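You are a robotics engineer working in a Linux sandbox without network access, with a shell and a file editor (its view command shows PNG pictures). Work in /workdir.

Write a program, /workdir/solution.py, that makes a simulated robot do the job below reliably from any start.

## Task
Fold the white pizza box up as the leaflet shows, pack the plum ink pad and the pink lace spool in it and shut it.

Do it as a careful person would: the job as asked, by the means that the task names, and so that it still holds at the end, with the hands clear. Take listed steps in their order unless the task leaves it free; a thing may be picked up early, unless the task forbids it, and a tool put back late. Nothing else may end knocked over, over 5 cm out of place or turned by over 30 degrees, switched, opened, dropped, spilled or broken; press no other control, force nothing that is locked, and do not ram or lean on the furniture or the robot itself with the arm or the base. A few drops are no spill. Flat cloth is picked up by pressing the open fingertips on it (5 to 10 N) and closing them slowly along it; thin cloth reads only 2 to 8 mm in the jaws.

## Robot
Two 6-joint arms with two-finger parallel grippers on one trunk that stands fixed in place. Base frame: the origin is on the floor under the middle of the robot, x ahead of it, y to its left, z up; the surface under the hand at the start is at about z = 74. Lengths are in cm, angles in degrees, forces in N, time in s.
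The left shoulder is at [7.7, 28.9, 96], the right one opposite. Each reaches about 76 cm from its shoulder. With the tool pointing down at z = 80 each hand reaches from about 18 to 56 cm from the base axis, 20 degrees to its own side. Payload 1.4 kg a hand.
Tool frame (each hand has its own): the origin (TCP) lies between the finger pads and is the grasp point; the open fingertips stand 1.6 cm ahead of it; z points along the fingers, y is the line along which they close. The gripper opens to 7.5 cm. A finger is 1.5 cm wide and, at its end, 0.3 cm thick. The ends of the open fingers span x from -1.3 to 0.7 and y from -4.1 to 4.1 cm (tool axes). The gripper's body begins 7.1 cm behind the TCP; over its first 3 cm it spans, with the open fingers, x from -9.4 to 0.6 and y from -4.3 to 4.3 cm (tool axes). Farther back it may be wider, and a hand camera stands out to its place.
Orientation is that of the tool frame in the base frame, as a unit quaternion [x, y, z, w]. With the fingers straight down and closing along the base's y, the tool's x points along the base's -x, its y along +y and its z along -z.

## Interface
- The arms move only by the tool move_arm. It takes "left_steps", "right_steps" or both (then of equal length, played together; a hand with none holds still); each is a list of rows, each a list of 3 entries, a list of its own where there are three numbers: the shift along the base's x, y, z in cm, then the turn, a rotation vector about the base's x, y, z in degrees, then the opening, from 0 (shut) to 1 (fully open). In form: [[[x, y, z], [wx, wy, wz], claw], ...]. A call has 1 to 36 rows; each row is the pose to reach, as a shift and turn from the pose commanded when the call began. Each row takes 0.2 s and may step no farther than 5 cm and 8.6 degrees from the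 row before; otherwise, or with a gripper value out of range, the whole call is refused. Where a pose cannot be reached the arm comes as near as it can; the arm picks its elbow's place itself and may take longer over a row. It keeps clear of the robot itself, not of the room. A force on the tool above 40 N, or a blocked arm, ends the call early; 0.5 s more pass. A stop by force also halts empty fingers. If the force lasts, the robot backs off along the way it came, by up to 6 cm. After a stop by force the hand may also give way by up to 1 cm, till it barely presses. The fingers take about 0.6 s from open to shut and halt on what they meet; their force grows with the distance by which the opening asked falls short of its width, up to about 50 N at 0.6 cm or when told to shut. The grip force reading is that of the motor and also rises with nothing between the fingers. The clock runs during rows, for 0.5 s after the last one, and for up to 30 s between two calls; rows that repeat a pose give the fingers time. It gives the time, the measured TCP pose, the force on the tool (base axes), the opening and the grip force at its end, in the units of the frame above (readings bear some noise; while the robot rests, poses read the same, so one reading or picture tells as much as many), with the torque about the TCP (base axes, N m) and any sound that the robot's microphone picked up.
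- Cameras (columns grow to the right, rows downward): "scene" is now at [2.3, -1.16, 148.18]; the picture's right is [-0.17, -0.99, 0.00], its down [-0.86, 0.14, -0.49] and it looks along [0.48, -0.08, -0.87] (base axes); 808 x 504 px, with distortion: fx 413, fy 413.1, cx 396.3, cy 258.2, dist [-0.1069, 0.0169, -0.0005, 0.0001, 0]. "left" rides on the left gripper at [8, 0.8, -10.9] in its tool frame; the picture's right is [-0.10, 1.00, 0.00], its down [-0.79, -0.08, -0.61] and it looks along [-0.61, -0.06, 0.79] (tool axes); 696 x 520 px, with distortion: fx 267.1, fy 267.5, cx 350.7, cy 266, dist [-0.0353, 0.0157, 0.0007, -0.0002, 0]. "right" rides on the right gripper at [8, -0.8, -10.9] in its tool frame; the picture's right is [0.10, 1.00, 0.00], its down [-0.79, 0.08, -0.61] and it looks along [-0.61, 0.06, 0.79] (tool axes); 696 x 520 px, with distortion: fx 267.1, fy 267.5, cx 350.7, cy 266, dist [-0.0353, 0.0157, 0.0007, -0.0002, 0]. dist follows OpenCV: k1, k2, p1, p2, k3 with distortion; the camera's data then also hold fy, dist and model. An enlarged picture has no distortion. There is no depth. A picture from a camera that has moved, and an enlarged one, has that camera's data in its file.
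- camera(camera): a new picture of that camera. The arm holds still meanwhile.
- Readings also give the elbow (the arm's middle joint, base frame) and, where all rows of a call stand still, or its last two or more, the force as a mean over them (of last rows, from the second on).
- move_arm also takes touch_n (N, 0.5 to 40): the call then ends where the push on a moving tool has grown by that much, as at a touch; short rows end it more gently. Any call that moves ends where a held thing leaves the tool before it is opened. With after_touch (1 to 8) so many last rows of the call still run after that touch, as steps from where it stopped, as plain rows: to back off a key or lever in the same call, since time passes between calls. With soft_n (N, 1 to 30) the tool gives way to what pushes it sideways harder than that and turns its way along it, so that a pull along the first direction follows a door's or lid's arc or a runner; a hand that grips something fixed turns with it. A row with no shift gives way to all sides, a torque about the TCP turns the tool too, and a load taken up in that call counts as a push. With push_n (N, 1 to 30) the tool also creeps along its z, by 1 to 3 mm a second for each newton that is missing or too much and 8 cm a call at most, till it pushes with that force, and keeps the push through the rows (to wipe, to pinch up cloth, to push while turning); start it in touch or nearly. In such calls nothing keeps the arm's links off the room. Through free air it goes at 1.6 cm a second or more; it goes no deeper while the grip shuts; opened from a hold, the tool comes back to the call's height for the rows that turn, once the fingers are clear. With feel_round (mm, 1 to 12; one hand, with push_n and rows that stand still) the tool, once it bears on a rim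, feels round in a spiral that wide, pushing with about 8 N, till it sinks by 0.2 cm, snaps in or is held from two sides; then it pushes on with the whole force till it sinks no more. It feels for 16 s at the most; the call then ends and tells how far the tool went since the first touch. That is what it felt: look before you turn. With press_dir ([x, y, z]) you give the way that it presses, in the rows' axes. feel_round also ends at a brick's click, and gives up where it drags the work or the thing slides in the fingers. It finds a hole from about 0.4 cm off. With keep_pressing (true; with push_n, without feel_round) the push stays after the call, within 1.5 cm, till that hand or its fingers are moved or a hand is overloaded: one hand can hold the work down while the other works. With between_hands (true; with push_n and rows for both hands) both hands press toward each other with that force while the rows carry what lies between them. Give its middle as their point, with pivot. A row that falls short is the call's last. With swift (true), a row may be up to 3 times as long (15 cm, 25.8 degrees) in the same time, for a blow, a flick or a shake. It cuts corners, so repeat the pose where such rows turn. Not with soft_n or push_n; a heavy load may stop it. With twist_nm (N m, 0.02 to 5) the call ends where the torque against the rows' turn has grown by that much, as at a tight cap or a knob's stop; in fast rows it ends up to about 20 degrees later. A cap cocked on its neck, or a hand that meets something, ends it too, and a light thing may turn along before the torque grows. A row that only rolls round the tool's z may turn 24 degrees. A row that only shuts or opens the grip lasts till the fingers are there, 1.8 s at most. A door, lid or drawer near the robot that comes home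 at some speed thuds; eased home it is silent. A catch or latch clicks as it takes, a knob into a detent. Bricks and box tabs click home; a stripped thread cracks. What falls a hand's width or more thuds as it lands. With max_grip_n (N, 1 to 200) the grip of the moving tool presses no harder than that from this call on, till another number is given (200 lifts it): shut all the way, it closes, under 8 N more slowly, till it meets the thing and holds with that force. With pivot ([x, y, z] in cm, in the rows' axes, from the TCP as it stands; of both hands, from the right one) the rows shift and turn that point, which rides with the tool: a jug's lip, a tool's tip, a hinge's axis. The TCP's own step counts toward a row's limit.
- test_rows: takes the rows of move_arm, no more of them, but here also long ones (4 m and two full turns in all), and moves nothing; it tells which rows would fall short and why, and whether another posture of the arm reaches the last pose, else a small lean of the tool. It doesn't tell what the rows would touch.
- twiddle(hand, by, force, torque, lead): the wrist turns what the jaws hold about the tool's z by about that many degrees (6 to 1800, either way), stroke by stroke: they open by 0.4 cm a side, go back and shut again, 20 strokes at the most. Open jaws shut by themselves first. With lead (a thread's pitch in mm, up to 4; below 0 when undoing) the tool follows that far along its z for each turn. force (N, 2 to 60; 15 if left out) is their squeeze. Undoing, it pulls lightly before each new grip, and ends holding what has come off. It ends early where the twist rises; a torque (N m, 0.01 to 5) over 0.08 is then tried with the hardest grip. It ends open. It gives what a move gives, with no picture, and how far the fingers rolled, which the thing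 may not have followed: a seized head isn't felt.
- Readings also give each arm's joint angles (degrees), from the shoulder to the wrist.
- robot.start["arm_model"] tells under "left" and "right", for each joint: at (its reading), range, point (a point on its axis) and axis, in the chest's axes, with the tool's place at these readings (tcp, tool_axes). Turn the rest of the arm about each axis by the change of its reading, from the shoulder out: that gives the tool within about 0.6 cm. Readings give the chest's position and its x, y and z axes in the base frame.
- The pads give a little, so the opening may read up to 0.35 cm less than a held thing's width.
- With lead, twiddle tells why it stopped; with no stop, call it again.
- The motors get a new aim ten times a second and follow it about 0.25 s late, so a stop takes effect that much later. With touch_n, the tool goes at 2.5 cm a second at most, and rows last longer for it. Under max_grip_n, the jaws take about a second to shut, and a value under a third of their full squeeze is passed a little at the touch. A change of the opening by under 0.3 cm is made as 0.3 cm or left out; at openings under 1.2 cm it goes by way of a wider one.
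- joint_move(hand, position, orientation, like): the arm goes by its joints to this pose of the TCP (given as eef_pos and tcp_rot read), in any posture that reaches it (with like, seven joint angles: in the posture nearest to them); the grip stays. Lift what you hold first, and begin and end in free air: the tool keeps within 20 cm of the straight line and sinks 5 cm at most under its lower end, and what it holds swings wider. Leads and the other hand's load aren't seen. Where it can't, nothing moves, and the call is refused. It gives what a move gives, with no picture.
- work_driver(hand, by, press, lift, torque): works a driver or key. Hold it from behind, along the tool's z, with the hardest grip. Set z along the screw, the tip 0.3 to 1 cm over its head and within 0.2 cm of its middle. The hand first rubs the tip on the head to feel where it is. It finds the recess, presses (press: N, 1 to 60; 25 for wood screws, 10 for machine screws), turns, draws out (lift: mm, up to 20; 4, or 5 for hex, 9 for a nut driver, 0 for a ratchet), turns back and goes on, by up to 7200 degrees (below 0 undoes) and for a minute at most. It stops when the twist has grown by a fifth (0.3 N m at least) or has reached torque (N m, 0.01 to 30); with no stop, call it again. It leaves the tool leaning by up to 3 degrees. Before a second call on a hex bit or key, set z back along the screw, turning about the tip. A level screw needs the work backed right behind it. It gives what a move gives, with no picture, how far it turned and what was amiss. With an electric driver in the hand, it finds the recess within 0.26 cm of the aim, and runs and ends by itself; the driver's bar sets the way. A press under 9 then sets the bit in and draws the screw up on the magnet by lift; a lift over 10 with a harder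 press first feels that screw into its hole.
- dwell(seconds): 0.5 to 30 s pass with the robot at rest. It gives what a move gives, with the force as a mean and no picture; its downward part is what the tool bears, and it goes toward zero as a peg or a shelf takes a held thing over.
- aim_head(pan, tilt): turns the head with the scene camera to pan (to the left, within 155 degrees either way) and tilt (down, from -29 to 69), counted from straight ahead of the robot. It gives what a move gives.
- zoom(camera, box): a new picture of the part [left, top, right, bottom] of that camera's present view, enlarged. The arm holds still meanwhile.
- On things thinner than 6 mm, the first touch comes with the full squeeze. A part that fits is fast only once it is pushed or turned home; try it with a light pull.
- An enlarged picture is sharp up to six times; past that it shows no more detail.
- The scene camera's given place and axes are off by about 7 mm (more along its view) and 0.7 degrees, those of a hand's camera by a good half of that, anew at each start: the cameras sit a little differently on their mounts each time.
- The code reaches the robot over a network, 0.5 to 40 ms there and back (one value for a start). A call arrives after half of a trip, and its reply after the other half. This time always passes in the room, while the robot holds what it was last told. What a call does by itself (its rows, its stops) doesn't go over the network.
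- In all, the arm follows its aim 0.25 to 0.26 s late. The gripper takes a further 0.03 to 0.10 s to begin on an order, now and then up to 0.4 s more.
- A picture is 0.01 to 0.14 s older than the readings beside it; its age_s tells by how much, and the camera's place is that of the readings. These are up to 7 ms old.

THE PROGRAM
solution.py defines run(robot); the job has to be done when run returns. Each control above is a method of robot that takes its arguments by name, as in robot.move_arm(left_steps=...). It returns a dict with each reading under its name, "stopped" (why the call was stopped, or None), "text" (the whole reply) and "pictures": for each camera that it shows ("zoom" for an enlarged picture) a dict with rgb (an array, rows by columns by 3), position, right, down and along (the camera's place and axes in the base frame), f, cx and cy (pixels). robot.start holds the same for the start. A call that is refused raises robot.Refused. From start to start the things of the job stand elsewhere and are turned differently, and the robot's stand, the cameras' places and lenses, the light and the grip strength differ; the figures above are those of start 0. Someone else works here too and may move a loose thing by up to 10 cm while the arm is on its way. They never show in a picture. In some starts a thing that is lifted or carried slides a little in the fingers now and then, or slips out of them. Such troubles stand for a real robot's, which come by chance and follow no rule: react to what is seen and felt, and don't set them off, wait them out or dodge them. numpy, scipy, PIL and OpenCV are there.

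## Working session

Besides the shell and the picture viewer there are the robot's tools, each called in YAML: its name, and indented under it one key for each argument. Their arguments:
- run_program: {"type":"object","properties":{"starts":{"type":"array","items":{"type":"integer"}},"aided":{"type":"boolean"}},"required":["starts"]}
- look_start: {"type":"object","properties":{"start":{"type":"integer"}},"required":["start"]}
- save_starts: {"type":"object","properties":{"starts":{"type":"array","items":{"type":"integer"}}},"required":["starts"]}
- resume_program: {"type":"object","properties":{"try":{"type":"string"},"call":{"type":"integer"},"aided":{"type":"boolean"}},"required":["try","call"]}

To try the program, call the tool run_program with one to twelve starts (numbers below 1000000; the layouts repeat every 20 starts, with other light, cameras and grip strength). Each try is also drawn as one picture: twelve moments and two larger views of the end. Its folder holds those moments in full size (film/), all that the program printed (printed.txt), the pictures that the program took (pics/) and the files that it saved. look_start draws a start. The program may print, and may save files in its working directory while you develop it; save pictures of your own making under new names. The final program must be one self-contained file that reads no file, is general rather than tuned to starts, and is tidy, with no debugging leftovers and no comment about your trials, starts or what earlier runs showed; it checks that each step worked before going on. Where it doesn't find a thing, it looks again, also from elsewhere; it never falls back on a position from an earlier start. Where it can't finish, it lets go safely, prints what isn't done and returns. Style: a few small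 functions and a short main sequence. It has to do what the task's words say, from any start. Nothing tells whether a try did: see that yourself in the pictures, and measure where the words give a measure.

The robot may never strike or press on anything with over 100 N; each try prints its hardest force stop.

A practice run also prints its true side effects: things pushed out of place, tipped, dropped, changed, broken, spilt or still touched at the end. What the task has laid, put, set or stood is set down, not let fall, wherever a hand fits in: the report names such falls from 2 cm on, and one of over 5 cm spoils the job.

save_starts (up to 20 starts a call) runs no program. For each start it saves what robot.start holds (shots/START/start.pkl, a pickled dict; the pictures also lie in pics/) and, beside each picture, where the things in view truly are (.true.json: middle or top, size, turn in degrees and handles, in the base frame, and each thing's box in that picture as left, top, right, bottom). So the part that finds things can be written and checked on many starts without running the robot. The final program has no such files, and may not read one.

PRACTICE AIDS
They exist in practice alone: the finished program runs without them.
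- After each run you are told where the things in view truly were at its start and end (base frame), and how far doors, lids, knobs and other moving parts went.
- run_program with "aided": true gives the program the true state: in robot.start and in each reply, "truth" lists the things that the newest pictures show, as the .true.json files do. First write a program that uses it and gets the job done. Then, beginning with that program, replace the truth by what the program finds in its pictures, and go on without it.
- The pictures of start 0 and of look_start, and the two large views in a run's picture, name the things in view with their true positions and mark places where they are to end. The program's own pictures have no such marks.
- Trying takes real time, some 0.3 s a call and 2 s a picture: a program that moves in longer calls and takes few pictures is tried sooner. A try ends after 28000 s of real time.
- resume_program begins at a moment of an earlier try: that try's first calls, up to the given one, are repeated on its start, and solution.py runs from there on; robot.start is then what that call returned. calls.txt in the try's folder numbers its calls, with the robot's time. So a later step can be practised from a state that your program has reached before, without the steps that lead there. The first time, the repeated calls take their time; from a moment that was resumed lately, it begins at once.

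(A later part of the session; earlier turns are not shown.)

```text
truly, parts that move: white pizza box right back ear turns from 90 (shut) to 0 (open) degrees: 0 at the start, -59.8 to 152 on the way, 90.1 at the end; white pizza box right lid wing turns from 90 (shut) to 0 (open) degrees: 0 at the start, 0 to 155.5 on the way, 92.6 at the end; white pizza box right side turns from 90 (shut) to 0 (open) degrees: 0 at the start, 0 to 154.9 on the way, 91.3 at the end; white pizza box wall top turns from 90 (shut) to 0 (open) degrees: -0 at the start, -0.1 to 91.2 on the way, 88.2 at the end; white pizza box inner wall turns from 90 (shut) to 0 (open) degrees: 0 at the start, 0 to 108.8 on the way, 91.1 at the end; white pizza box back wall turns from 90 (shut) to 0 (open) degrees: -0 at the start, -1.3 to 90.6 on the way, 87.5 at the end; white pizza box front wall turns from 90 (shut) to 0 (open) degrees: -0 at the start, -1.8 to 91.5 on the way, 89.4 at the end; white pizza box lid turns from 90 (shut) to 0 (open) degrees: 0 at the start, -1 to 95 on the way, 95 at the end

start 4008: the program ran to its end; ended at 1234 s after 499 calls; force stops 0; side effects: none; picture: runs/128_start4008/film.png
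truly, at the start (base frame, cm): white pizza box middle [46.8, 3.1, 74.1], turned 160.0 degrees; plum ink pad middle [40.2, 26.7, 74.8], turned -59.0 degrees; white pizza box inside top [46.7, 3.0, 74.3], turned 160.0 degrees; pink lace spool middle [42.3, -35.1, 74.9], turned -94.0 degrees; white pizza box lid middle [39.9, -15.8, 74.1], turned to 0.0 degrees (shut 90.0, open 0.0); white pizza box right lid wing middle [30.4, -12.7, 74.1], turned to 0.0 degrees (shut 90.0, open 0.0); white pizza box lid flap middle [36.7, -24.6, 74.1], turned to 0.0 degrees (shut 90.0, open 0.0); white pizza box back wall middle [43.2, -6.6, 74.1], turned to -0.0 degrees (shut 90.0, open 0.0); white pizza box left lid wing middle [49.2, -19.5, 74.1], turned to 0.0 degrees (shut 90.0, open 0.0); white pizza box right back ear middle [32.9, -2.8, 74.1], turned to 0.0 degrees (shut 90.0, open 0.0); white pizza box right side middle [36.4, 6.9, 74.1], turned to 0.0 degrees (shut 90.0, open 0.0); white pizza box right front ear middle [40.0, 16.8, 74.1], turned to -0.0 degrees (shut 90.0, open 0.0); white pizza box left back ear middle [53.6, -10.3, 74.1], turned to 0.0 degrees (shut 90.0, open 0.0); white pizza box front wall middle [50.3, 12.8, 74.1], turned to -0.0 degrees (shut 90.0, open 0.0); white pizza box wall top middle [51.2, 15.4, 74.1], turned to -0.0 degrees (shut 90.0, open 0.0); white pizza box inner wall middle [52.2, 17.9, 74.1], turned to 0.0 degrees (shut 90.0, open 0.0)
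truly, at the end (base frame, cm): white pizza box middle [43.3, 6.1, 74.1], turned -179.0 degrees; plum ink pad middle [45.8, 8.1, 75.1], turned 91.0 degrees; white pizza box wall top middle [43.2, 13.7, 79.0], turned to 89.2 degrees (shut 90.0, open 0.0); white pizza box front wall middle [43.2, 14.0, 76.6], turned to 89.4 degrees (shut 90.0, open 0.0); white pizza box inner wall middle [43.2, 13.3, 76.6], turned to 90.1 degrees (shut 90.0, open 0.0); white pizza box lid flap middle [43.2, 12.8, 76.3], turned to 84.6 degrees (shut 90.0, open 0.0); pink t-shirt middle [61.5, 50.7, 76.2], its own corners (two of the hem, then the upper outer ends) [[63.8, 45.6, 74.3], [60.9, 51.1, 74.2], [67.7, 53.9, 74.1], [50.0, 46.3, 74.1]], the middle of its top edge [58.0, 55.2, 74.2], 22% lying open; white pizza box right side middle [34.7, 6.0, 76.6], turned to 91.1 degrees (shut 90.0, open 0.0); white pizza box right lid wing middle [35.2, 5.5, 76.8], turned to 92.8 degrees (shut 90.0, open 0.0); white pizza box lid middle [43.3, 5.4, 78.6], turned to 95.0 degrees (shut 90.0, open 0.0)
truly, parts that move: white pizza box lid turns from 90 (shut) to 0 (open) degrees: 0 at the start, -0.9 to 95 on the way, 95 at the end; white pizza box right lid wing turns from 90 (shut) to 0 (open) degrees: 0 at the start, 0 to 155.8 on the way, 92.8 at the end; white pizza box lid flap turns from 90 (shut) to 0 (open) degrees: 0 at the start, -9.7 to 109.5 on the way, 84.6 at the end; white pizza box back wall turns from 90 (shut) to 0 (open) degrees: -0 at the start, -1.3 to 90.5 on the way, 87.6 at the end; white pizza box left lid wing turns from 90 (shut) to 0 (open) degrees: 0 at the start, 0 to 153.7 on the way, 91.5 at the end; white pizza box right back ear turns from 90 (shut) to 0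 (open) degrees: 0 at the start, -52.7 to 151.9 on the way, 90 at the end; white pizza box right side turns from 90 (shut) to 0 (open) degrees: 0 at the start, 0 to 152.8 on the way, 91.1 at the end; white pizza box right front ear turns from 90 (shut) to 0 (open) degrees: -0 at the start, -52.8 to 152.4 on the way, 89.6 at the end
Broke off an attempt to pack the pink lace spool: the pink lace spool is not in the fingers

start 4009: the program ran to its end; ended at 1079 s after 418 calls; force stops 0; side effects: none; picture: runs/128_start4009/film.png
truly, at the start (base frame, cm): white pizza box middle [36.6, -6.5, 74.1], turned 176.0 degrees; plum ink pad middle [40.8, 20.9, 74.8], turned -128.0 degrees; white pizza box inside top [36.6, -6.6, 74.3], turned 176.0 degrees; pink lace spool middle [47.3, -43.4, 74.9], turned -82.0 degrees; white pizza box right front ear middle [26.4, 4.8, 74.1], turned to -0.0 degrees (shut 90.0, open 0.0); white pizza box lid middle [35.1, -26.5, 74.1], turned to 0.0 degrees (shut 90.0, open 0.0); white pizza box back wall middle [35.8, -16.8, 74.1], turned to -0.0 degrees (shut 90.0, open 0.0); white pizza box right lid wing middle [25.1, -26.1, 74.1], turned to 0.0 degrees (shut 90.0, open 0.0); white pizza box right side middle [25.6, -5.6, 74.1], turned to 0.0 degrees (shut 90.0, open 0.0); white pizza box front wall middle [37.4, 3.8, 74.1], turned to -0.0 degrees (shut 90.0, open 0.0); white pizza box wall top middle [37.6, 6.6, 74.1], turned to -0.0 degrees (shut 90.0, open 0.0); white pizza box right back ear middle [24.8, -15.9, 74.1], turned to 0.0 degrees (shut 90.0, open 0.0); white pizza box inner wall middle [37.8, 9.2, 74.1], turned to 0.0 degrees (shut 90.0, open 0.0); white pizza box left lid wing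 middle [45.1, -27.6, 74.1], turned to 0.0 degrees (shut 90.0, open 0.0); white pizza box lid flap middle [34.4, -35.9, 74.1], turned to 0.0 degrees (shut 90.0, open 0.0); white pizza box left back ear middle [46.9, -17.5, 74.1], turned to 0.0 degrees (shut 90.0, open 0.0)
truly, at the end (base frame, cm): white pizza box middle [42.8, 6.5, 74.1], turned -179.0 degrees; plum ink pad middle [45.3, 8.7, 75.1], turned 91.0 degrees; white pizza box wall top middle [42.6, 14.1, 79.0], turned to 86.5 degrees (shut 90.0, open 0.0); white pizza box front wall middle [42.6, 14.5, 76.6], turned to 89.4 degrees (shut 90.0, open 0.0); white pizza box inner wall middle [42.7, 13.8, 76.6], turned to 92.6 degrees (shut 90.0, open 0.0); white pizza box lid flap middle [42.7, 13.3, 76.4], turned to 84.8 degrees (shut 90.0, open 0.0); pink t-shirt middle [61.5, 45.7, 76.2], its own corners (two of the hem, then the upper outer ends) [[63.8, 40.6, 74.3], [60.9, 46.1, 74.2], [67.7, 48.9, 74.1], [50.0, 41.3, 74.1]], the middle of its top edge [58.0, 50.2, 74.2], 22% lying open; white pizza box right side middle [34.2, 6.4, 76.6], turned to 91.4 degrees (shut 90.0, open 0.0); white pizza box right lid wing middle [34.7, 5.9, 76.8], turned to 92.6 degrees (shut 90.0, open 0.0); white pizza box lid middle [42.8, 5.8, 78.6], turned to 94.8 degrees (shut 90.0, open 0.0)
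truly, parts that move: white pizza box right front ear turns from 90 (shut) to 0 (open) degrees: -0 at the start, -66.6 to 152.4 on the way, 89.6 at the end; white pizza box lid turns from 90 (shut) to 0 (open) degrees: 0 at the start, -0.6 to 94.8 on the way, 94.8 at the end; white pizza box back wall turns from 90 (shut) to 0 (open) degrees: -0 at the start, -1.3 to 90.6 on the way, 87.5 at the end; white pizza box right lid wing turns from 90 (shut) to 0 (open) degrees: 0 at the start, 0 to 155.5 on the way, 92.6 at the end; white pizza box right side turns from 90 (shut) to 0 (open) degrees: 0 at the start, 0 to 157.4 on the way, 91.4 at the end; white pizza box front wall turns from 90 (shut) to 0 (open) degrees: -0 at the start, -1.5 to 91.4 on the way, 89.4 at the end; white pizza box wall top turns from 90 (shut) to 0 (open) degrees: -0 at the start, -0.1 to 88.3 on the way, 86.5 at the end; white pizza box right back ear turns from 90 (shut) to 0 (open) degrees: 0 at the start, -66.5 to 151.9 on the way, 90.1 at the end

start 4011: the program ran to its end; ended at 1231 s after 490 calls; force stops 0; side effects: none; picture: runs/128_start4011/film.png
truly, at the start (base frame, cm): white pizza box middle [42.2, 14.0, 74.1], turned 170.0 degrees; plum ink pad middle [40.7, 41.0, 74.8], turned -79.0 degrees; white pizza box inside top [42.2, 13.8, 74.3], turned 170.0 degrees; pink lace spool middle [40.3, -29.6, 74.9], turned -73.0 degrees; white pizza box right lid wing middle [28.8, -4.4, 74.1], turned to 0.0 degrees (shut 90.0, open 0.0); white pizza box lid middle [38.7, -5.8, 74.1], turned to 0.0 degrees (shut 90.0, open 0.0); white pizza box lid flap middle [37.0, -15.0, 74.1], turned to 0.0 degrees (shut 90.0, open 0.0); white pizza box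 right back ear middle [29.6, 5.8, 74.1], turned to 0.0 degrees (shut 90.0, open 0.0); white pizza box back wall middle [40.4, 3.8, 74.1], turned to -0.0 degrees (shut 90.0, open 0.0); white pizza box left lid wing middle [48.5, -7.9, 74.1], turned to 0.0 degrees (shut 90.0, open 0.0); white pizza box right side middle [31.3, 15.9, 74.1], turned to 0.0 degrees (shut 90.0, open 0.0); white pizza box left back ear middle [51.3, 1.9, 74.1], turned to 0.0 degrees (shut 90.0, open 0.0); white pizza box right front ear middle [33.2, 26.3, 74.1], turned to -0.0 degrees (shut 90.0, open 0.0); white pizza box inner wall middle [45.0, 29.5, 74.1], turned to 0.0 degrees (shut 90.0, open 0.0); white pizza box left side middle [53.1, 12.0, 74.1], turned to 0.0 degrees (shut 90.0, open 0.0); white pizza box wall top middle [44.5, 26.9, 74.1], turned to -0.0 degrees (shut 90.0, open 0.0)
truly, at the end (base frame, cm): white pizza box middle [43.4, 6.4, 74.1], turned -179.0 degrees; plum ink pad middle [46.1, 8.7, 75.1], turned -89.0 degrees; white pizza box wall top middle [43.3, 14.0, 79.0], turned to 87.6 degrees (shut 90.0, open 0.0); white pizza box front wall middle [43.3, 14.3, 76.6], turned to 89.4 degrees (shut 90.0, open 0.0); white pizza box inner wall middle [43.3, 13.6, 76.6], turned to 91.5 degrees (shut 90.0, open 0.0); white pizza box lid flap middle [43.3, 13.2, 76.3], turned to 84.7 degrees (shut 90.0, open 0.0); white pizza box right side middle [34.8, 6.2, 76.6], turned to 91.1 degrees (shut 90.0, open 0.0); white pizza box right lid wing middle [35.3, 5.8, 76.8], turned to 92.7 degrees (shut 90.0, open 0.0); white pizza box lid middle [43.4, 5.7, 78.6], turned to 95.0 degrees (shut 90.0, open 0.0); pink t-shirt middle [61.5, 60.7, 76.2], its own corners (two of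 the hem, then the upper outer ends) [[63.8, 55.7, 74.3], [60.9, 61.1, 74.2], [67.7, 64.0, 74.1], [50.0, 56.3, 74.1]], the middle of its top edge [58.0, 65.3, 74.2], 22% lying open
truly, parts that move: white pizza box right lid wing turns from 90 (shut) to 0 (open) degrees: 0 at the start, 0 to 155.8 on the way, 92.7 at the end; white pizza box lid turns from 90 (shut) to 0 (open) degrees: 0 at the start, -0.6 to 95 on the way, 95 at the end; white pizza box lid flap turns from 90 (shut) to 0 (open) degrees: 0 at the start, -8.4 to 108.7 on the way, 84.7 at the end; white pizza box right back ear turns from 90 (shut) to 0 (open) degrees: 0 at the start, -72 to 152.1 on the way, 90.1 at the end; white pizza box back wall turns from 90 (shut) to 0 (open) degrees: -0 at the start, -2.1 to 90.5 on the way, 87.6 at the end; white pizza box left lid wing turns from 90 (shut) to 0 (open) degrees: 0 at the start, 0 to 153.8 on the way, 91.5 at the end; white pizza box right side turns from 90 (shut) to 0 (open) degrees: 0 at the start, 0 to 158.8 on the way, 91.1 at the end; white pizza box left back ear turns from 90 (shut) to 0 (open) degrees: 0 at the start, -73.8 to 152.6 on the way, 90.1 at the end

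start 4014: the program ran to its end; ended at 1290 s after 523 calls; force stops 0; side effects: none; picture: runs/128_start4014/film.png
truly, at the start (base frame, cm): white pizza box middle [27.3, 3.4, 74.1], turned -162.0 degrees; plum ink pad middle [31.9, 35.3, 74.8], turned -51.0 degrees; white pizza box inside top [27.4, 3.2, 74.3], turned -162.0 degrees; pink lace spool middle [35.6, -35.8, 74.9], turned -87.0 degrees; white pizza box left front ear middle [34.6, 16.8, 74.1], turned to -0.0 degrees (shut 90.0, open 0.0); white pizza box back wall middle [30.5, -6.4, 74.1], turned to -0.0 degrees (shut 90.0, open 0.0); white pizza box lid middle [33.5, -15.7, 74.1], turned to 0.0 degrees (shut 90.0, open 0.0); white pizza box left side middle [37.8, 6.8, 74.1], turned to 0.0 degrees (shut 90.0, open 0.0); white pizza box right lid wing middle [24.1, -19.1, 74.1], turned to 0.0 degrees (shut 90.0, open 0.0); white pizza box right back ear middle [20.0, -9.8, 74.1], turned to 0.0 degrees (shut 90.0, open 0.0); white pizza box left lid wing middle [43.2, -12.9, 74.1], turned to 0.0 degrees (shut 90.0, open 0.0); white pizza box front wall middle [24.1, 13.2, 74.1], turned to -0.0 degrees (shut 90.0, open 0.0); white pizza box wall top middle [23.3, 15.8, 74.1], turned to -0.0 degrees (shut 90.0, open 0.0); white pizza box left back ear middle [41.0, -2.9, 74.1], turned to 0.0 degrees (shut 90.0, open 0.0); white pizza box inner wall middle [22.4, 18.4, 74.1], turned to 0.0 degrees (shut 90.0, open 0.0); white pizza box lid flap middle [36.4, -24.6, 74.1], turned to 0.0 degrees (shut 90.0, open 0.0)
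truly, at the end (base frame, cm): white pizza box middle [42.6, 7.0, 74.1], turned -179.0 degrees; plum ink pad middle [45.2, 9.1, 75.1], turned -89.0 degrees; pink t-shirt middle [51.5, 55.7, 76.2], its own corners (two of the hem, then the upper outer ends) [[53.8, 50.6, 74.3], [50.9, 56.1, 74.2], [57.7, 58.9, 74.1], [40.0, 51.3, 74.1]], the middle of its top edge [48.0, 60.2, 74.2], 22% lying open; white pizza box wall top middle [42.5, 14.6, 79.0], turned to 87.3 degrees (shut 90.0, open 0.0); white pizza box front wall middle [42.4, 15.0, 76.6], turned to 89.4 degrees (shut 90.0, open 0.0); white pizza box inner wall middle [42.5, 14.3, 76.6], turned to 91.9 degrees (shut 90.0, open 0.0); white pizza box lid flap middle [42.5, 13.8, 76.5], turned to 85.2 degrees (shut 90.0, open 0.0); white pizza box right side middle [34.0, 6.9, 76.6], turned to 91.3 degrees (shut 90.0, open 0.0); white pizza box right lid wing middle [34.5, 6.5, 76.8], turned to 92.7 degrees (shut 90.0, open 0.0); white pizza box lid middle [42.6, 6.3, 78.7], turned to 94.5 degrees (shut 90.0, open 0.0)
truly, parts that move: white pizza box left front ear turns from 90 (shut) to 0 (open) degrees: -0 at the start, -72.5 to 152.4 on the way, 89.6 at the end; white pizza box back wall turns from 90 (shut) to 0 (open) degrees: -0 at the start, -0.8 to 90.6 on the way, 87.5 at the end; white pizza box lid turns from 90 (shut) to 0 (open) degrees: 0 at the start, -1.9 to 94.5 on the way, 94.5 at the end; white pizza box left side turns from 90 (shut) to 0 (open) degrees: 0 at the start, 0 to 158.9 on the way, 91.3 at the end; white pizza box right lid wing turns from 90 (shut) to 0 (open) degrees: 0 at the start, 0 to 155.5 on the way, 92.7 at the end; white pizza box right back ear turns from 90 (shut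) to 0 (open) degrees: 0 at the start, -70.1 to 151.7 on the way, 90.1 at the end; white pizza box left lid wing turns from 90 (shut) to 0 (open) degrees: 0 at the start, -1.1 to 153.8 on the way, 91.7 at the end; white pizza box front wall turns from 90 (shut) to 0 (open) degrees: -0 at the start, -0.6 to 91.4 on the way, 89.4 at the end
Broke off an attempt to pack the plum ink pad: the plum ink pad is not in the fingers

start 4015: the program ran to its end; ended at 916 s after 381 calls; force stops 7, the hardest at 40 N; side effects: none; picture: runs/128_start4015/film.png
truly, at the start (base frame, cm): white pizza box middle [26.8, 3.4, 74.1], turned -161.0 degrees; plum ink pad middle [32.6, 37.9, 74.8], turned -57.0 degrees; white pizza box inside top [26.9, 3.3, 74.3], turned -161.0 degrees; pink lace spool middle [37.7, -35.1, 74.9], turned -106.0 degrees; white pizza box back wall middle [30.2, -6.3, 74.1], turned to -0.0 degrees (shut 90.0, open 0.0); white pizza box right back ear middle [19.7, -9.9, 74.1], turned to 0.0 degrees (shut 90.0, open 0.0); white pizza box front wall middle [23.5, 13.2, 74.1], turned to -0.0 degrees (shut 90.0, open 0.0); white pizza box wall top middle [22.6, 15.8, 74.1], turned to -0.0 degrees (shut 90.0, open 0.0); white pizza box lid middle [33.3, -15.6, 74.1], turned to 0.0 degrees (shut 90.0, open 0.0); white pizza box right lid wing middle [23.9, -19.2, 74.1], turned to 0.0 degrees (shut 90.0, open 0.0); white pizza box inner wall middle [21.7, 18.3, 74.1], turned to 0.0 degrees (shut 90.0, open 0.0); white pizza box right side middle [16.4, -0.1, 74.1], turned to 0.0 degrees (shut 90.0, open 0.0); white pizza box left front ear middle [33.9, 16.9, 74.1], turned to -0.0 degrees (shut 90.0, open 0.0); white pizza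 box left side middle [37.3, 7.0, 74.1], turned to 0.0 degrees (shut 90.0, open 0.0); white pizza box left back ear middle [40.6, -2.7, 74.1], turned to 0.0 degrees (shut 90.0, open 0.0); white pizza box left lid wing middle [42.9, -12.7, 74.1], turned to 0.0 degrees (shut 90.0, open 0.0)
truly, at the end (base frame, cm): white pizza box middle [40.8, 5.5, 74.2], turned 179.0 degrees; plum ink pad middle [32.6, 37.9, 74.8], turned -57.0 degrees; white pizza box inside top [40.8, 5.3, 74.3], turned 179.0 degrees; pink lace spool middle [37.7, -35.1, 74.9], turned -106.0 degrees; white pizza box inner wall middle [41.0, 21.2, 74.8], turned to 9.9 degrees (shut 90.0, open 0.0); white pizza box lid flap middle [40.5, -24.0, 74.2], turned to 0.0 degrees (shut 90.0, open 0.0); pink t-shirt middle [51.5, 55.7, 76.2], its own corners (two of the hem, then the upper outer ends) [[53.8, 50.6, 74.3], [50.9, 56.1, 74.2], [57.7, 58.9, 74.1], [40.0, 51.3, 74.1]], the middle of its top edge [48.0, 60.2, 74.2], 22% lying open; white pizza box wall top middle [40.9, 18.6, 74.2], turned to 5.1 degrees (shut 90.0, open 0.0); white pizza box right front ear middle [35.2, 13.2, 76.5], turned to 89.3 degrees (shut 90.0, open 0.0); white pizza box front wall middle [40.9, 15.8, 74.2], turned to 0.1 degrees (shut 90.0, open 0.0); white pizza box right lid wing middle [30.5, -14.8, 74.2], turned to 1.1 degrees (shut 90.0, open 0.0); white pizza box lid middle [40.6, -14.6, 74.1], turned to -0.0 degrees (shut 90.0, open 0.0); white pizza box left front ear middle [46.5, 13.0, 76.5], turned to 89.7 degrees (shut 90.0, open 0.0); white pizza box right side middle [32.2, 5.6, 76.6], turned to 90.8 degrees (shut 90.0, open 0.0); white pizza box left lid wing middle [50.6, -15.0, 74.2], turned to 1.1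 degrees (shut 90.0, open 0.0)
truly, parts that move: white pizza box back wall turns from 90 (shut) to 0 (open) degrees: -0 at the start, -1.1 to 12.9 on the way, 0 at the end; white pizza box right back ear turns from 90 (shut) to 0 (open) degrees: 0 at the start, -50.8 to 152.1 on the way, 89.4 at the end; white pizza box front wall turns from 90 (shut) to 0 (open) degrees: -0 at the start, -1 to 1 on the way, 0.1 at the end; white pizza box wall top turns from 90 (shut) to 0 (open) degrees: -0 at the start, -0.1 to 17.7 on the way, 5.1 at the end; white pizza box lid turns from 90 (shut) to 0 (open) degrees: 0 at the start, 0 to 5.7 on the way, -0 at the end; white pizza box right lid wing turns from 90 (shut) to 0 (open) degrees: 0 at the start, 0 to 4.4 on the way, 1.1 at the end; white pizza box inner wall turns from 90 (shut) to 0 (open) degrees: 0 at the start, 0 to 25.3 on the way, 9.9 at the end; white pizza box right side turns from 90 (shut) to 0 (open) degrees: 0 at the start, 0 to 152.3 on the way, 90.8 at the end
Broke off an attempt to stand the near side up: out of reach, approached as far as the arm can: row 25 (row 25: the arm would meet the robot's body; short by 0.9 cm and 0.0 degrees)
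Broke off an attempt to raise the front wall: stopped in row 7 (left hand): the force on the tool passed its limit at 40 N (the readings are from after the stop); the commanded pose is now the measured one
Broke off an attempt to raise the front wall: stopped in row 8 (left hand): the force on the tool passed its limit at 40 N (the readings are from after the stop); the commanded pose is now the measured one
Broke off an attempt to raise the front wall: stopped in row 7 (left hand): the force on the tool passed its limit at 40 N (the readings are from after the stop); the commanded pose is now the measured one
Broke off an attempt to raise the front wall: stopped in row 8 (left hand): the force on the tool passed its limit at 40 N (the readings are from after the stop); the commanded pose is now the measured one
Broke off an attempt to raise the front wall: stopped in row 7 (left hand): the force on the tool passed its limit at 40 N (the readings are from after the stop); the commanded pose is now the measured one
Broke off an attempt to raise the front wall: stopped in row 7 (left hand): the force on the tool passed its limit at 40 N (the readings are from after the stop); the commanded pose is now the measured one
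Broke off an attempt to raise the front wall: stopped in row 8 (left hand): the force on the tool passed its limit at 40 N (the readings are from after the stop); the commanded pose is now the measured one
Not done: raise the front wall, and what comes after it.

start 4017: the program ran to its end; ended at 1068 s after 418 calls; force stops 0; side effects: none; picture: runs/128_start4017/film.png
truly, at the start (base frame, cm): white pizza box middle [36.2, 5.1, 74.1], turned 178.0 degrees; plum ink pad middle [47.3, 34.3, 74.8], turned -69.0 degrees; white pizza box inside top [36.2, 4.9, 74.3], turned 178.0 degrees; pink lace spool middle [47.8, -30.7, 74.9], turned -83.0 degrees; white pizza box back wall middle [35.8, -5.2, 74.1], turned to -0.0 degrees (shut 90.0, open 0.0); white pizza box right back ear middle [24.8, -4.8, 74.1], turned to 0.0 degrees (shut 90.0, open 0.0); white pizza box lid middle [35.4, -15.0, 74.1], turned to 0.0 degrees (shut 90.0, open 0.0); white pizza box right lid wing middle [25.4, -15.0, 74.1], turned to 0.0 degrees (shut 90.0, open 0.0); white pizza box left back ear middle [46.9, -5.6, 74.1], turned to 0.0 degrees (shut 90.0, open 0.0); white pizza box right side middle [25.1, 5.5, 74.1], turned to 0.0 degrees (shut 90.0, open 0.0); white pizza box left lid wing middle [45.5, -15.7, 74.1], turned to 0.0 degrees (shut 90.0, open 0.0); white pizza box lid flap middle [35.1, -24.4, 74.1], turned to 0.0 degrees (shut 90.0, open 0.0); white pizza box left side middle [47.3, 4.7, 74.1], turned to 0.0 degrees (shut 90.0, open 0.0); white pizza box front wall middle [36.6, 15.4, 74.1], turned to -0.0 degrees (shut 90.0, open 0.0); white pizza box right front ear middle [25.5, 16.0, 74.1], turned to -0.0 degrees (shut 90.0, open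 0.0); white pizza box wall top middle [36.7, 18.1, 74.1], turned to -0.0 degrees (shut 90.0, open 0.0)
truly, at the end (base frame, cm): white pizza box middle [42.3, 8.5, 74.1], turned -175.0 degrees; plum ink pad middle [44.5, 11.2, 75.1], turned -85.0 degrees; white pizza box wall top middle [41.7, 16.1, 79.0], turned to 89.8 degrees (shut 90.0, open 0.0); white pizza box front wall middle [41.7, 16.4, 76.6], turned to 89.4 degrees (shut 90.0, open 0.0); white pizza box inner wall middle [41.7, 15.7, 76.6], turned to 89.5 degrees (shut 90.0, open 0.0); white pizza box lid flap middle [41.8, 15.3, 76.3], turned to 84.6 degrees (shut 90.0, open 0.0); white pizza box right side middle [33.8, 7.8, 76.6], turned to 91.4 degrees (shut 90.0, open 0.0); white pizza box right lid wing middle [34.3, 7.4, 76.8], turned to 92.3 degrees (shut 90.0, open 0.0); pink t-shirt middle [61.5, 55.7, 76.2], its own corners (two of the hem, then the upper outer ends) [[63.8, 50.6, 74.3], [60.9, 56.1, 74.2], [67.7, 58.9, 74.1], [50.0, 51.3, 74.1]], the middle of its top edge [58.0, 60.2, 74.2], 22% lying open; white pizza box lid middle [42.4, 7.8, 78.6], turned to 95.0 degrees (shut 90.0, open 0.0); white pizza box left side middle [50.9, 9.2, 76.6], turned to 91.5 degrees (shut 90.0, open 0.0); white pizza box left lid wing middle [50.5, 8.7, 76.8], turned to 91.3 degrees (shut 90.0, open 0.0)
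truly, parts that move: white pizza box back wall turns from 90 (shut) to 0 (open) degrees: -0 at the start, -1.3 to 90.5 on the way, 87.6 at the end; white pizza box right back ear turns from 90 (shut) to 0 (open) degrees: 0 at the start, -53.8 to 152 on the way, 90.1 at the end; white pizza box lid turns from 90 (shut) to 0 (open) degrees: 0 at the start, -0.8 to 95 on the way, 95 at the end; white pizza box right lid wing turns from 90 (shut) to 0 (open) degrees: 0 at the start, 0 to 155.2 on the way, 92.3 at the end; white pizza box left back ear turns from 90 (shut) to 0 (open) degrees: 0 at the start, -71.1 to 152.5 on the way, 90.1 at the end; white pizza box right side turns from 90 (shut) to 0 (open) degrees: 0 at the start, 0 to 153.2 on the way, 91.4 at the end; white pizza box left lid wing turns from 90 (shut) to 0 (open) degrees: 0 at the start, 0 to 153.4 on the way, 91.3 at the end; white pizza box lid flap turns from 90 (shut) to 0 (open) degrees: 0 at the start, -8.8 to 111.9 on the way, 84.6 at the end

start 4001: the program ran to its end; ended at 1267 s after 511 calls; force stops 0; side effects: none; picture: runs/128_start4001/film.png
truly, at the start (base frame, cm): white pizza box middle [31.8, -0.9, 74.1], turned -158.0 degrees; plum ink pad middle [32.3, 28.0, 74.8], turned -97.0 degrees; white pizza box inside top [31.9, -1.1, 74.3], turned -158.0 degrees; pink lace spool middle [35.2, -39.3, 74.9], turned -55.0 degrees; white pizza box front wall middle [28.0, 8.6, 74.1], turned to -0.0 degrees (shut 90.0, open 0.0); white pizza box wall top middle [27.0, 11.2, 74.1], turned to -0.0 degrees (shut 90.0, open 0.0); white pizza box left front ear middle [38.2, 12.9, 74.1], turned to -0.0 degrees (shut 90.0, open 0.0); white pizza box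 inner wall middle [25.9, 13.7, 74.1], turned to 0.0 degrees (shut 90.0, open 0.0); white pizza box left side middle [42.1, 3.2, 74.1], turned to 0.0 degrees (shut 90.0, open 0.0); white pizza box right front ear middle [17.6, 4.7, 74.1], turned to -0.0 degrees (shut 90.0, open 0.0); white pizza box right side middle [21.5, -5.1, 74.1], turned to 0.0 degrees (shut 90.0, open 0.0); white pizza box right back ear middle [25.4, -14.6, 74.1], turned to 0.0 degrees (shut 90.0, open 0.0); white pizza box back wall middle [35.7, -10.5, 74.1], turned to -0.0 degrees (shut 90.0, open 0.0); white pizza box right lid wing middle [30.1, -23.7, 74.1], turned to 0.0 degrees (shut 90.0, open 0.0); white pizza box left back ear middle [45.9, -6.4, 74.1], turned to 0.0 degrees (shut 90.0, open 0.0); white pizza box lid middle [39.3, -19.6, 74.1], turned to 0.0 degrees (shut 90.0, open 0.0)
truly, at the end (base frame, cm): white pizza box middle [38.2, 2.6, 74.1], turned -175.0 degrees; plum ink pad middle [40.6, 5.0, 75.1], turned -85.0 degrees; white pizza box inside top [38.2, 2.4, 74.3], turned -175.0 degrees; pink t-shirt middle [51.5, 45.7, 76.2], its own corners (two of the hem, then the upper outer ends) [[53.8, 40.6, 74.3], [50.9, 46.1, 74.2], [57.7, 48.9, 74.1], [40.0, 41.3, 74.1]], the middle of its top edge [48.0, 50.2, 74.2], 22% lying open; white pizza box wall top middle [37.5, 10.2, 79.0], turned to 88.1 degrees (shut 90.0, open 0.0); white pizza box front wall middle [37.5, 10.5, 76.6], turned to 89.4 degrees (shut 90.0, open 0.0); white pizza box inner wall middle [37.5, 9.8, 76.6], turned to 91.2 degrees (shut 90.0, open 0.0); white pizza box lid flap middle [37.6, 9.3, 76.3], turned to 84.5 degrees (shut 90.0, open 0.0); white pizza box lid middle [38.3, 1.9, 78.6],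 turned to 95.0 degrees (shut 90.0, open 0.0); white pizza box back wall middle [38.9, -5.4, 76.6], turned to 87.6 degrees (shut 90.0, open 0.0); white pizza box right side middle [29.6, 1.8, 76.6], turned to 91.1 degrees (shut 90.0, open 0.0); white pizza box right lid wing middle [30.2, 1.4, 76.8], turned to 92.7 degrees (shut 90.0, open 0.0)
truly, parts that move: white pizza box front wall turns from 90 (shut) to 0 (open) degrees: -0 at the start, -2 to 91.4 on the way, 89.4 at the end; white pizza box wall top turns from 90 (shut) to 0 (open) degrees: -0 at the start, -0.1 to 97.3 on the way, 88.1 at the end; white pizza box left front ear turns from 90 (shut) to 0 (open) degrees: -0 at the start, -71.1 to 152.1 on the way, 89.6 at the end; white pizza box inner wall turns from 90 (shut) to 0 (open) degrees: 0 at the start, 0 to 108.4 on the way, 91.2 at the end; white pizza box left side turns from 90 (shut) to 0 (open) degrees: 0 at the start, 0 to 158.5 on the way, 91.4 at the end; white pizza box right front ear turns from 90 (shut) to 0 (open) degrees: -0 at the start, -53.2 to 152.4 on the way, 89.6 at the end; white pizza box right side turns from 90 (shut) to 0 (open) degrees: 0 at the start, 0 to 153 on the way, 91.1 at the end; white pizza box right back ear turns from 90 (shut) to 0 (open) degrees: 0 at the start, -53.1 to 152.3 on the way, 89.5 at the end
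Broke off an attempt to stand the near side up: out of reach, approached as far as the arm can: row 25 (row 25: the arm would meet the robot's body; short by 0.8 cm and 0.0 degrees)

start 4016: the program ran to its end; ended at 1244 s after 499 calls; force stops 0; side effects: none; picture: runs/128_start4016/film.png
truly, at the start (base frame, cm): white pizza box middle [27.5, 3.5, 74.1], turned 169.0 degrees; plum ink pad middle [36.3, 30.7, 74.8], turned -66.0 degrees; white pizza box inside top [27.5, 3.4, 74.3], turned 169.0 degrees; pink lace spool middle [35.5, -39.2, 74.9], turned -123.0 degrees; white pizza box inner wall middle [30.6, 19.0, 74.1], turned to 0.0 degrees (shut 90.0, open 0.0); white pizza box wall top middle [30.1, 16.4, 74.1], turned to -0.0 degrees (shut 90.0, open 0.0); white pizza box front wall middle [29.5, 13.7, 74.1], turned to -0.0 degrees (shut 90.0, open 0.0); white pizza box left front ear middle [40.4, 11.7, 74.1], turned to -0.0 degrees (shut 90.0, open 0.0); white pizza box left side middle [38.4, 1.4, 74.1], turned to 0.0 degrees (shut 90.0, open 0.0); white pizza box right front ear middle [18.7, 16.0, 74.1], turned to -0.0 degrees (shut 90.0, open 0.0); white pizza box back wall middle [25.5, -6.6, 74.1], turned to -0.0 degrees (shut 90.0, open 0.0); white pizza box lid middle [23.6, -16.2, 74.1], turned to -0.0 degrees (shut 90.0, open 0.0); white pizza box left back ear middle [36.4, -8.7, 74.1], turned to 0.0 degrees (shut 90.0, open 0.0); white pizza box left lid wing middle [33.4, -18.5, 74.1], turned to 0.0 degrees (shut 90.0, open 0.0); white pizza box right back ear middle [14.7, -4.4, 74.1], turned to 0.0 degrees (shut 90.0, open 0.0); white pizza box right side middle [16.7, 5.7, 74.1], turned to 0.0 degrees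 (shut 90.0, open 0.0)
truly, at the end (base frame, cm): white pizza box middle [39.7, 6.2, 74.1], turned 178.0 degrees; plum ink pad middle [42.5, 8.0, 75.1], turned -92.0 degrees; pink t-shirt middle [51.5, 50.7, 76.2], its own corners (two of the hem, then the upper outer ends) [[53.8, 45.6, 74.3], [50.9, 51.1, 74.2], [57.7, 53.9, 74.1], [40.0, 46.3, 74.1]], the middle of its top edge [48.0, 55.2, 74.2], 22% lying open; white pizza box wall top middle [39.9, 13.8, 79.0], turned to 88.3 degrees (shut 90.0, open 0.0); white pizza box front wall middle [40.0, 14.2, 76.6], turned to 89.4 degrees (shut 90.0, open 0.0); white pizza box inner wall middle [39.9, 13.5, 76.6], turned to 91.1 degrees (shut 90.0, open 0.0); white pizza box lid flap middle [39.9, 13.0, 76.3], turned to 84.5 degrees (shut 90.0, open 0.0); white pizza box right side middle [31.1, 6.5, 76.6], turned to 91.4 degrees (shut 90.0, open 0.0); white pizza box right lid wing middle [31.5, 6.0, 76.8], turned to 91.7 degrees (shut 90.0, open 0.0); white pizza box lid middle [39.7, 5.5, 78.6], turned to 94.9 degrees (shut 90.0, open 0.0); white pizza box left side middle [48.3, 6.0, 76.6], turned to 91.4 degrees (shut 90.0, open 0.0); white pizza box left lid wing middle [47.8, 5.5, 76.8], turned to 92.0 degrees (shut 90.0, open 0.0)
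truly, parts that move: white pizza box inner wall turns from 90 (shut) to 0 (open) degrees: 0 at the start, 0 to 109.8 on the way, 91.1 at the end; white pizza box wall top turns from 90 (shut) to 0 (open) degrees: -0 at the start, -0.1 to 97.3 on the way, 88.3 at the end; white pizza box front wall turns from 90 (shut) to 0 (open) degrees: -0 at the start, -1.1 to 91.6 on the way, 89.4 at the end; white pizza box left front ear turns from 90 (shut) to 0 (open) degrees: -0 at the start, -74.3 to 152.2 on the way, 89.6 at the end; white pizza box left side turns from 90 (shut) to 0 (open) degrees: 0 at the start, 0 to 159.6 on the way, 91.4 at the end; white pizza box right front ear turns from 90 (shut) to 0 (open) degrees: -0 at the start, -71.3 to 152.8 on the way, 89.6 at the end; white pizza box back wall turns from 90 (shut) to 0 (open) degrees: -0 at the start, -2.6 to 90.6 on the way, 87.5 at the end; white pizza box lid turns from 90 (shut) to 0 (open) degrees: -0 at the start, -0.4 to 94.9 on the way, 94.9 at the end

start 4002: the program ran to its end; ended at 1159 s after 452 calls; force stops 0; side effects: none; picture: runs/128_start4002/film.png
truly, at the start (base frame, cm): white pizza box middle [30.9, -10.5, 74.1], turned 155.0 degrees; plum ink pad middle [36.0, 17.7, 74.8], turned -82.0 degrees; white pizza box inside top [30.8, -10.7, 74.3], turned 155.0 degrees; pink lace spool middle [31.5, -50.4, 74.9], turned -100.0 degrees; white pizza box right front ear middle [25.3, 3.6, 74.1], turned to -0.0 degrees (shut 90.0, open 0.0); white pizza box front wall middle [35.2, -1.2, 74.1], turned to -0.0 degrees (shut 90.0, open 0.0); white pizza box wall top middle [36.4, 1.3, 74.1], turned to -0.0 degrees (shut 90.0, open 0.0); white pizza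 box right side middle [20.8, -5.9, 74.1], turned to 0.0 degrees (shut 90.0, open 0.0); white pizza box inner wall middle [37.5, 3.8, 74.1], turned to 0.0 degrees (shut 90.0, open 0.0); white pizza box left front ear middle [45.3, -5.7, 74.1], turned to -0.0 degrees (shut 90.0, open 0.0); white pizza box right back ear middle [16.5, -15.2, 74.1], turned to 0.0 degrees (shut 90.0, open 0.0); white pizza box lid flap middle [18.4, -37.3, 74.1], turned to 0.0 degrees (shut 90.0, open 0.0); white pizza box back wall middle [26.5, -19.9, 74.1], turned to -0.0 degrees (shut 90.0, open 0.0); white pizza box left side middle [40.9, -15.2, 74.1], turned to 0.0 degrees (shut 90.0, open 0.0); white pizza box left lid wing middle [31.4, -33.3, 74.1], turned to 0.0 degrees (shut 90.0, open 0.0); white pizza box left back ear middle [36.5, -24.5, 74.1], turned to 0.0 degrees (shut 90.0, open 0.0)
truly, at the end (base frame, cm): white pizza box middle [42.3, 7.7, 74.1], turned -177.0 degrees; plum ink pad middle [44.7, 9.6, 75.1], turned 92.0 degrees; pink t-shirt middle [51.5, 40.7, 76.2], its own corners (two of the hem, then the upper outer ends) [[53.8, 35.6, 74.3], [50.9, 41.1, 74.2], [57.7, 43.9, 74.1], [40.0, 36.3, 74.1]], the middle of its top edge [48.0, 45.2, 74.2], 22% lying open; white pizza box wall top middle [42.0, 15.3, 79.0], turned to 88.7 degrees (shut 90.0, open 0.0); white pizza box front wall middle [42.0, 15.6, 76.6], turned to 89.4 degrees (shut 90.0, open 0.0); white pizza box inner wall middle [42.0, 14.9, 76.6], turned to 90.6 degrees (shut 90.0, open 0.0); white pizza box lid flap middle [42.0, 14.4, 76.3], turned to 84.6 degrees (shut 90.0, open 0.0); white pizza box right side middle [33.7, 7.3, 76.6], turned to 91.0 degrees (shut 90.0, open 0.0); white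 pizza box right lid wing middle [34.2, 6.8, 76.8], turned to 92.1 degrees (shut 90.0, open 0.0); white pizza box lid middle [42.4, 7.0, 78.6], turned to 95.0 degrees (shut 90.0, open 0.0); kit box leaflet middle [64.0, -23.6, 87.3], turned -79.0 degrees; white pizza box left side middle [50.9, 8.1, 76.6], turned to 91.0 degrees (shut 90.0, open 0.0); white pizza box left lid wing middle [50.5, 7.6, 76.8], turned to 92.2 degrees (shut 90.0, open 0.0)
truly, parts that move: white pizza box right front ear turns from 90 (shut) to 0 (open) degrees: -0 at the start, -57.1 to 152.5 on the way, 89.6 at the end; white pizza box front wall turns from 90 (shut) to 0 (open) degrees: -0 at the start, -1.2 to 91.5 on the way, 89.4 at the end; white pizza box wall top turns from 90 (shut) to 0 (open) degrees: -0 at the start, -0.1 to 98.4 on the way, 88.7 at the end; white pizza box right side turns from 90 (shut) to 0 (open) degrees: 0 at the start, 0 to 154.1 on the way, 91 at the end; white pizza box inner wall turns from 90 (shut) to 0 (open) degrees: 0 at the start, 0 to 109.2 on the way, 90.6 at the end; white pizza box left front ear turns from 90 (shut) to 0 (open) degrees: -0 at the start, -71.7 to 152.3 on the way, 89.6 at the end; white pizza box right back ear turns from 90 (shut) to 0 (open) degrees: 0 at the start, -57 to 152.1 on the way, 90.1 at the end; white pizza box lid flap turns from 90 (shut) to 0 (open) degrees: 0 at the start, -8.3 to 111.4 on the way, 84.6 at the end
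```

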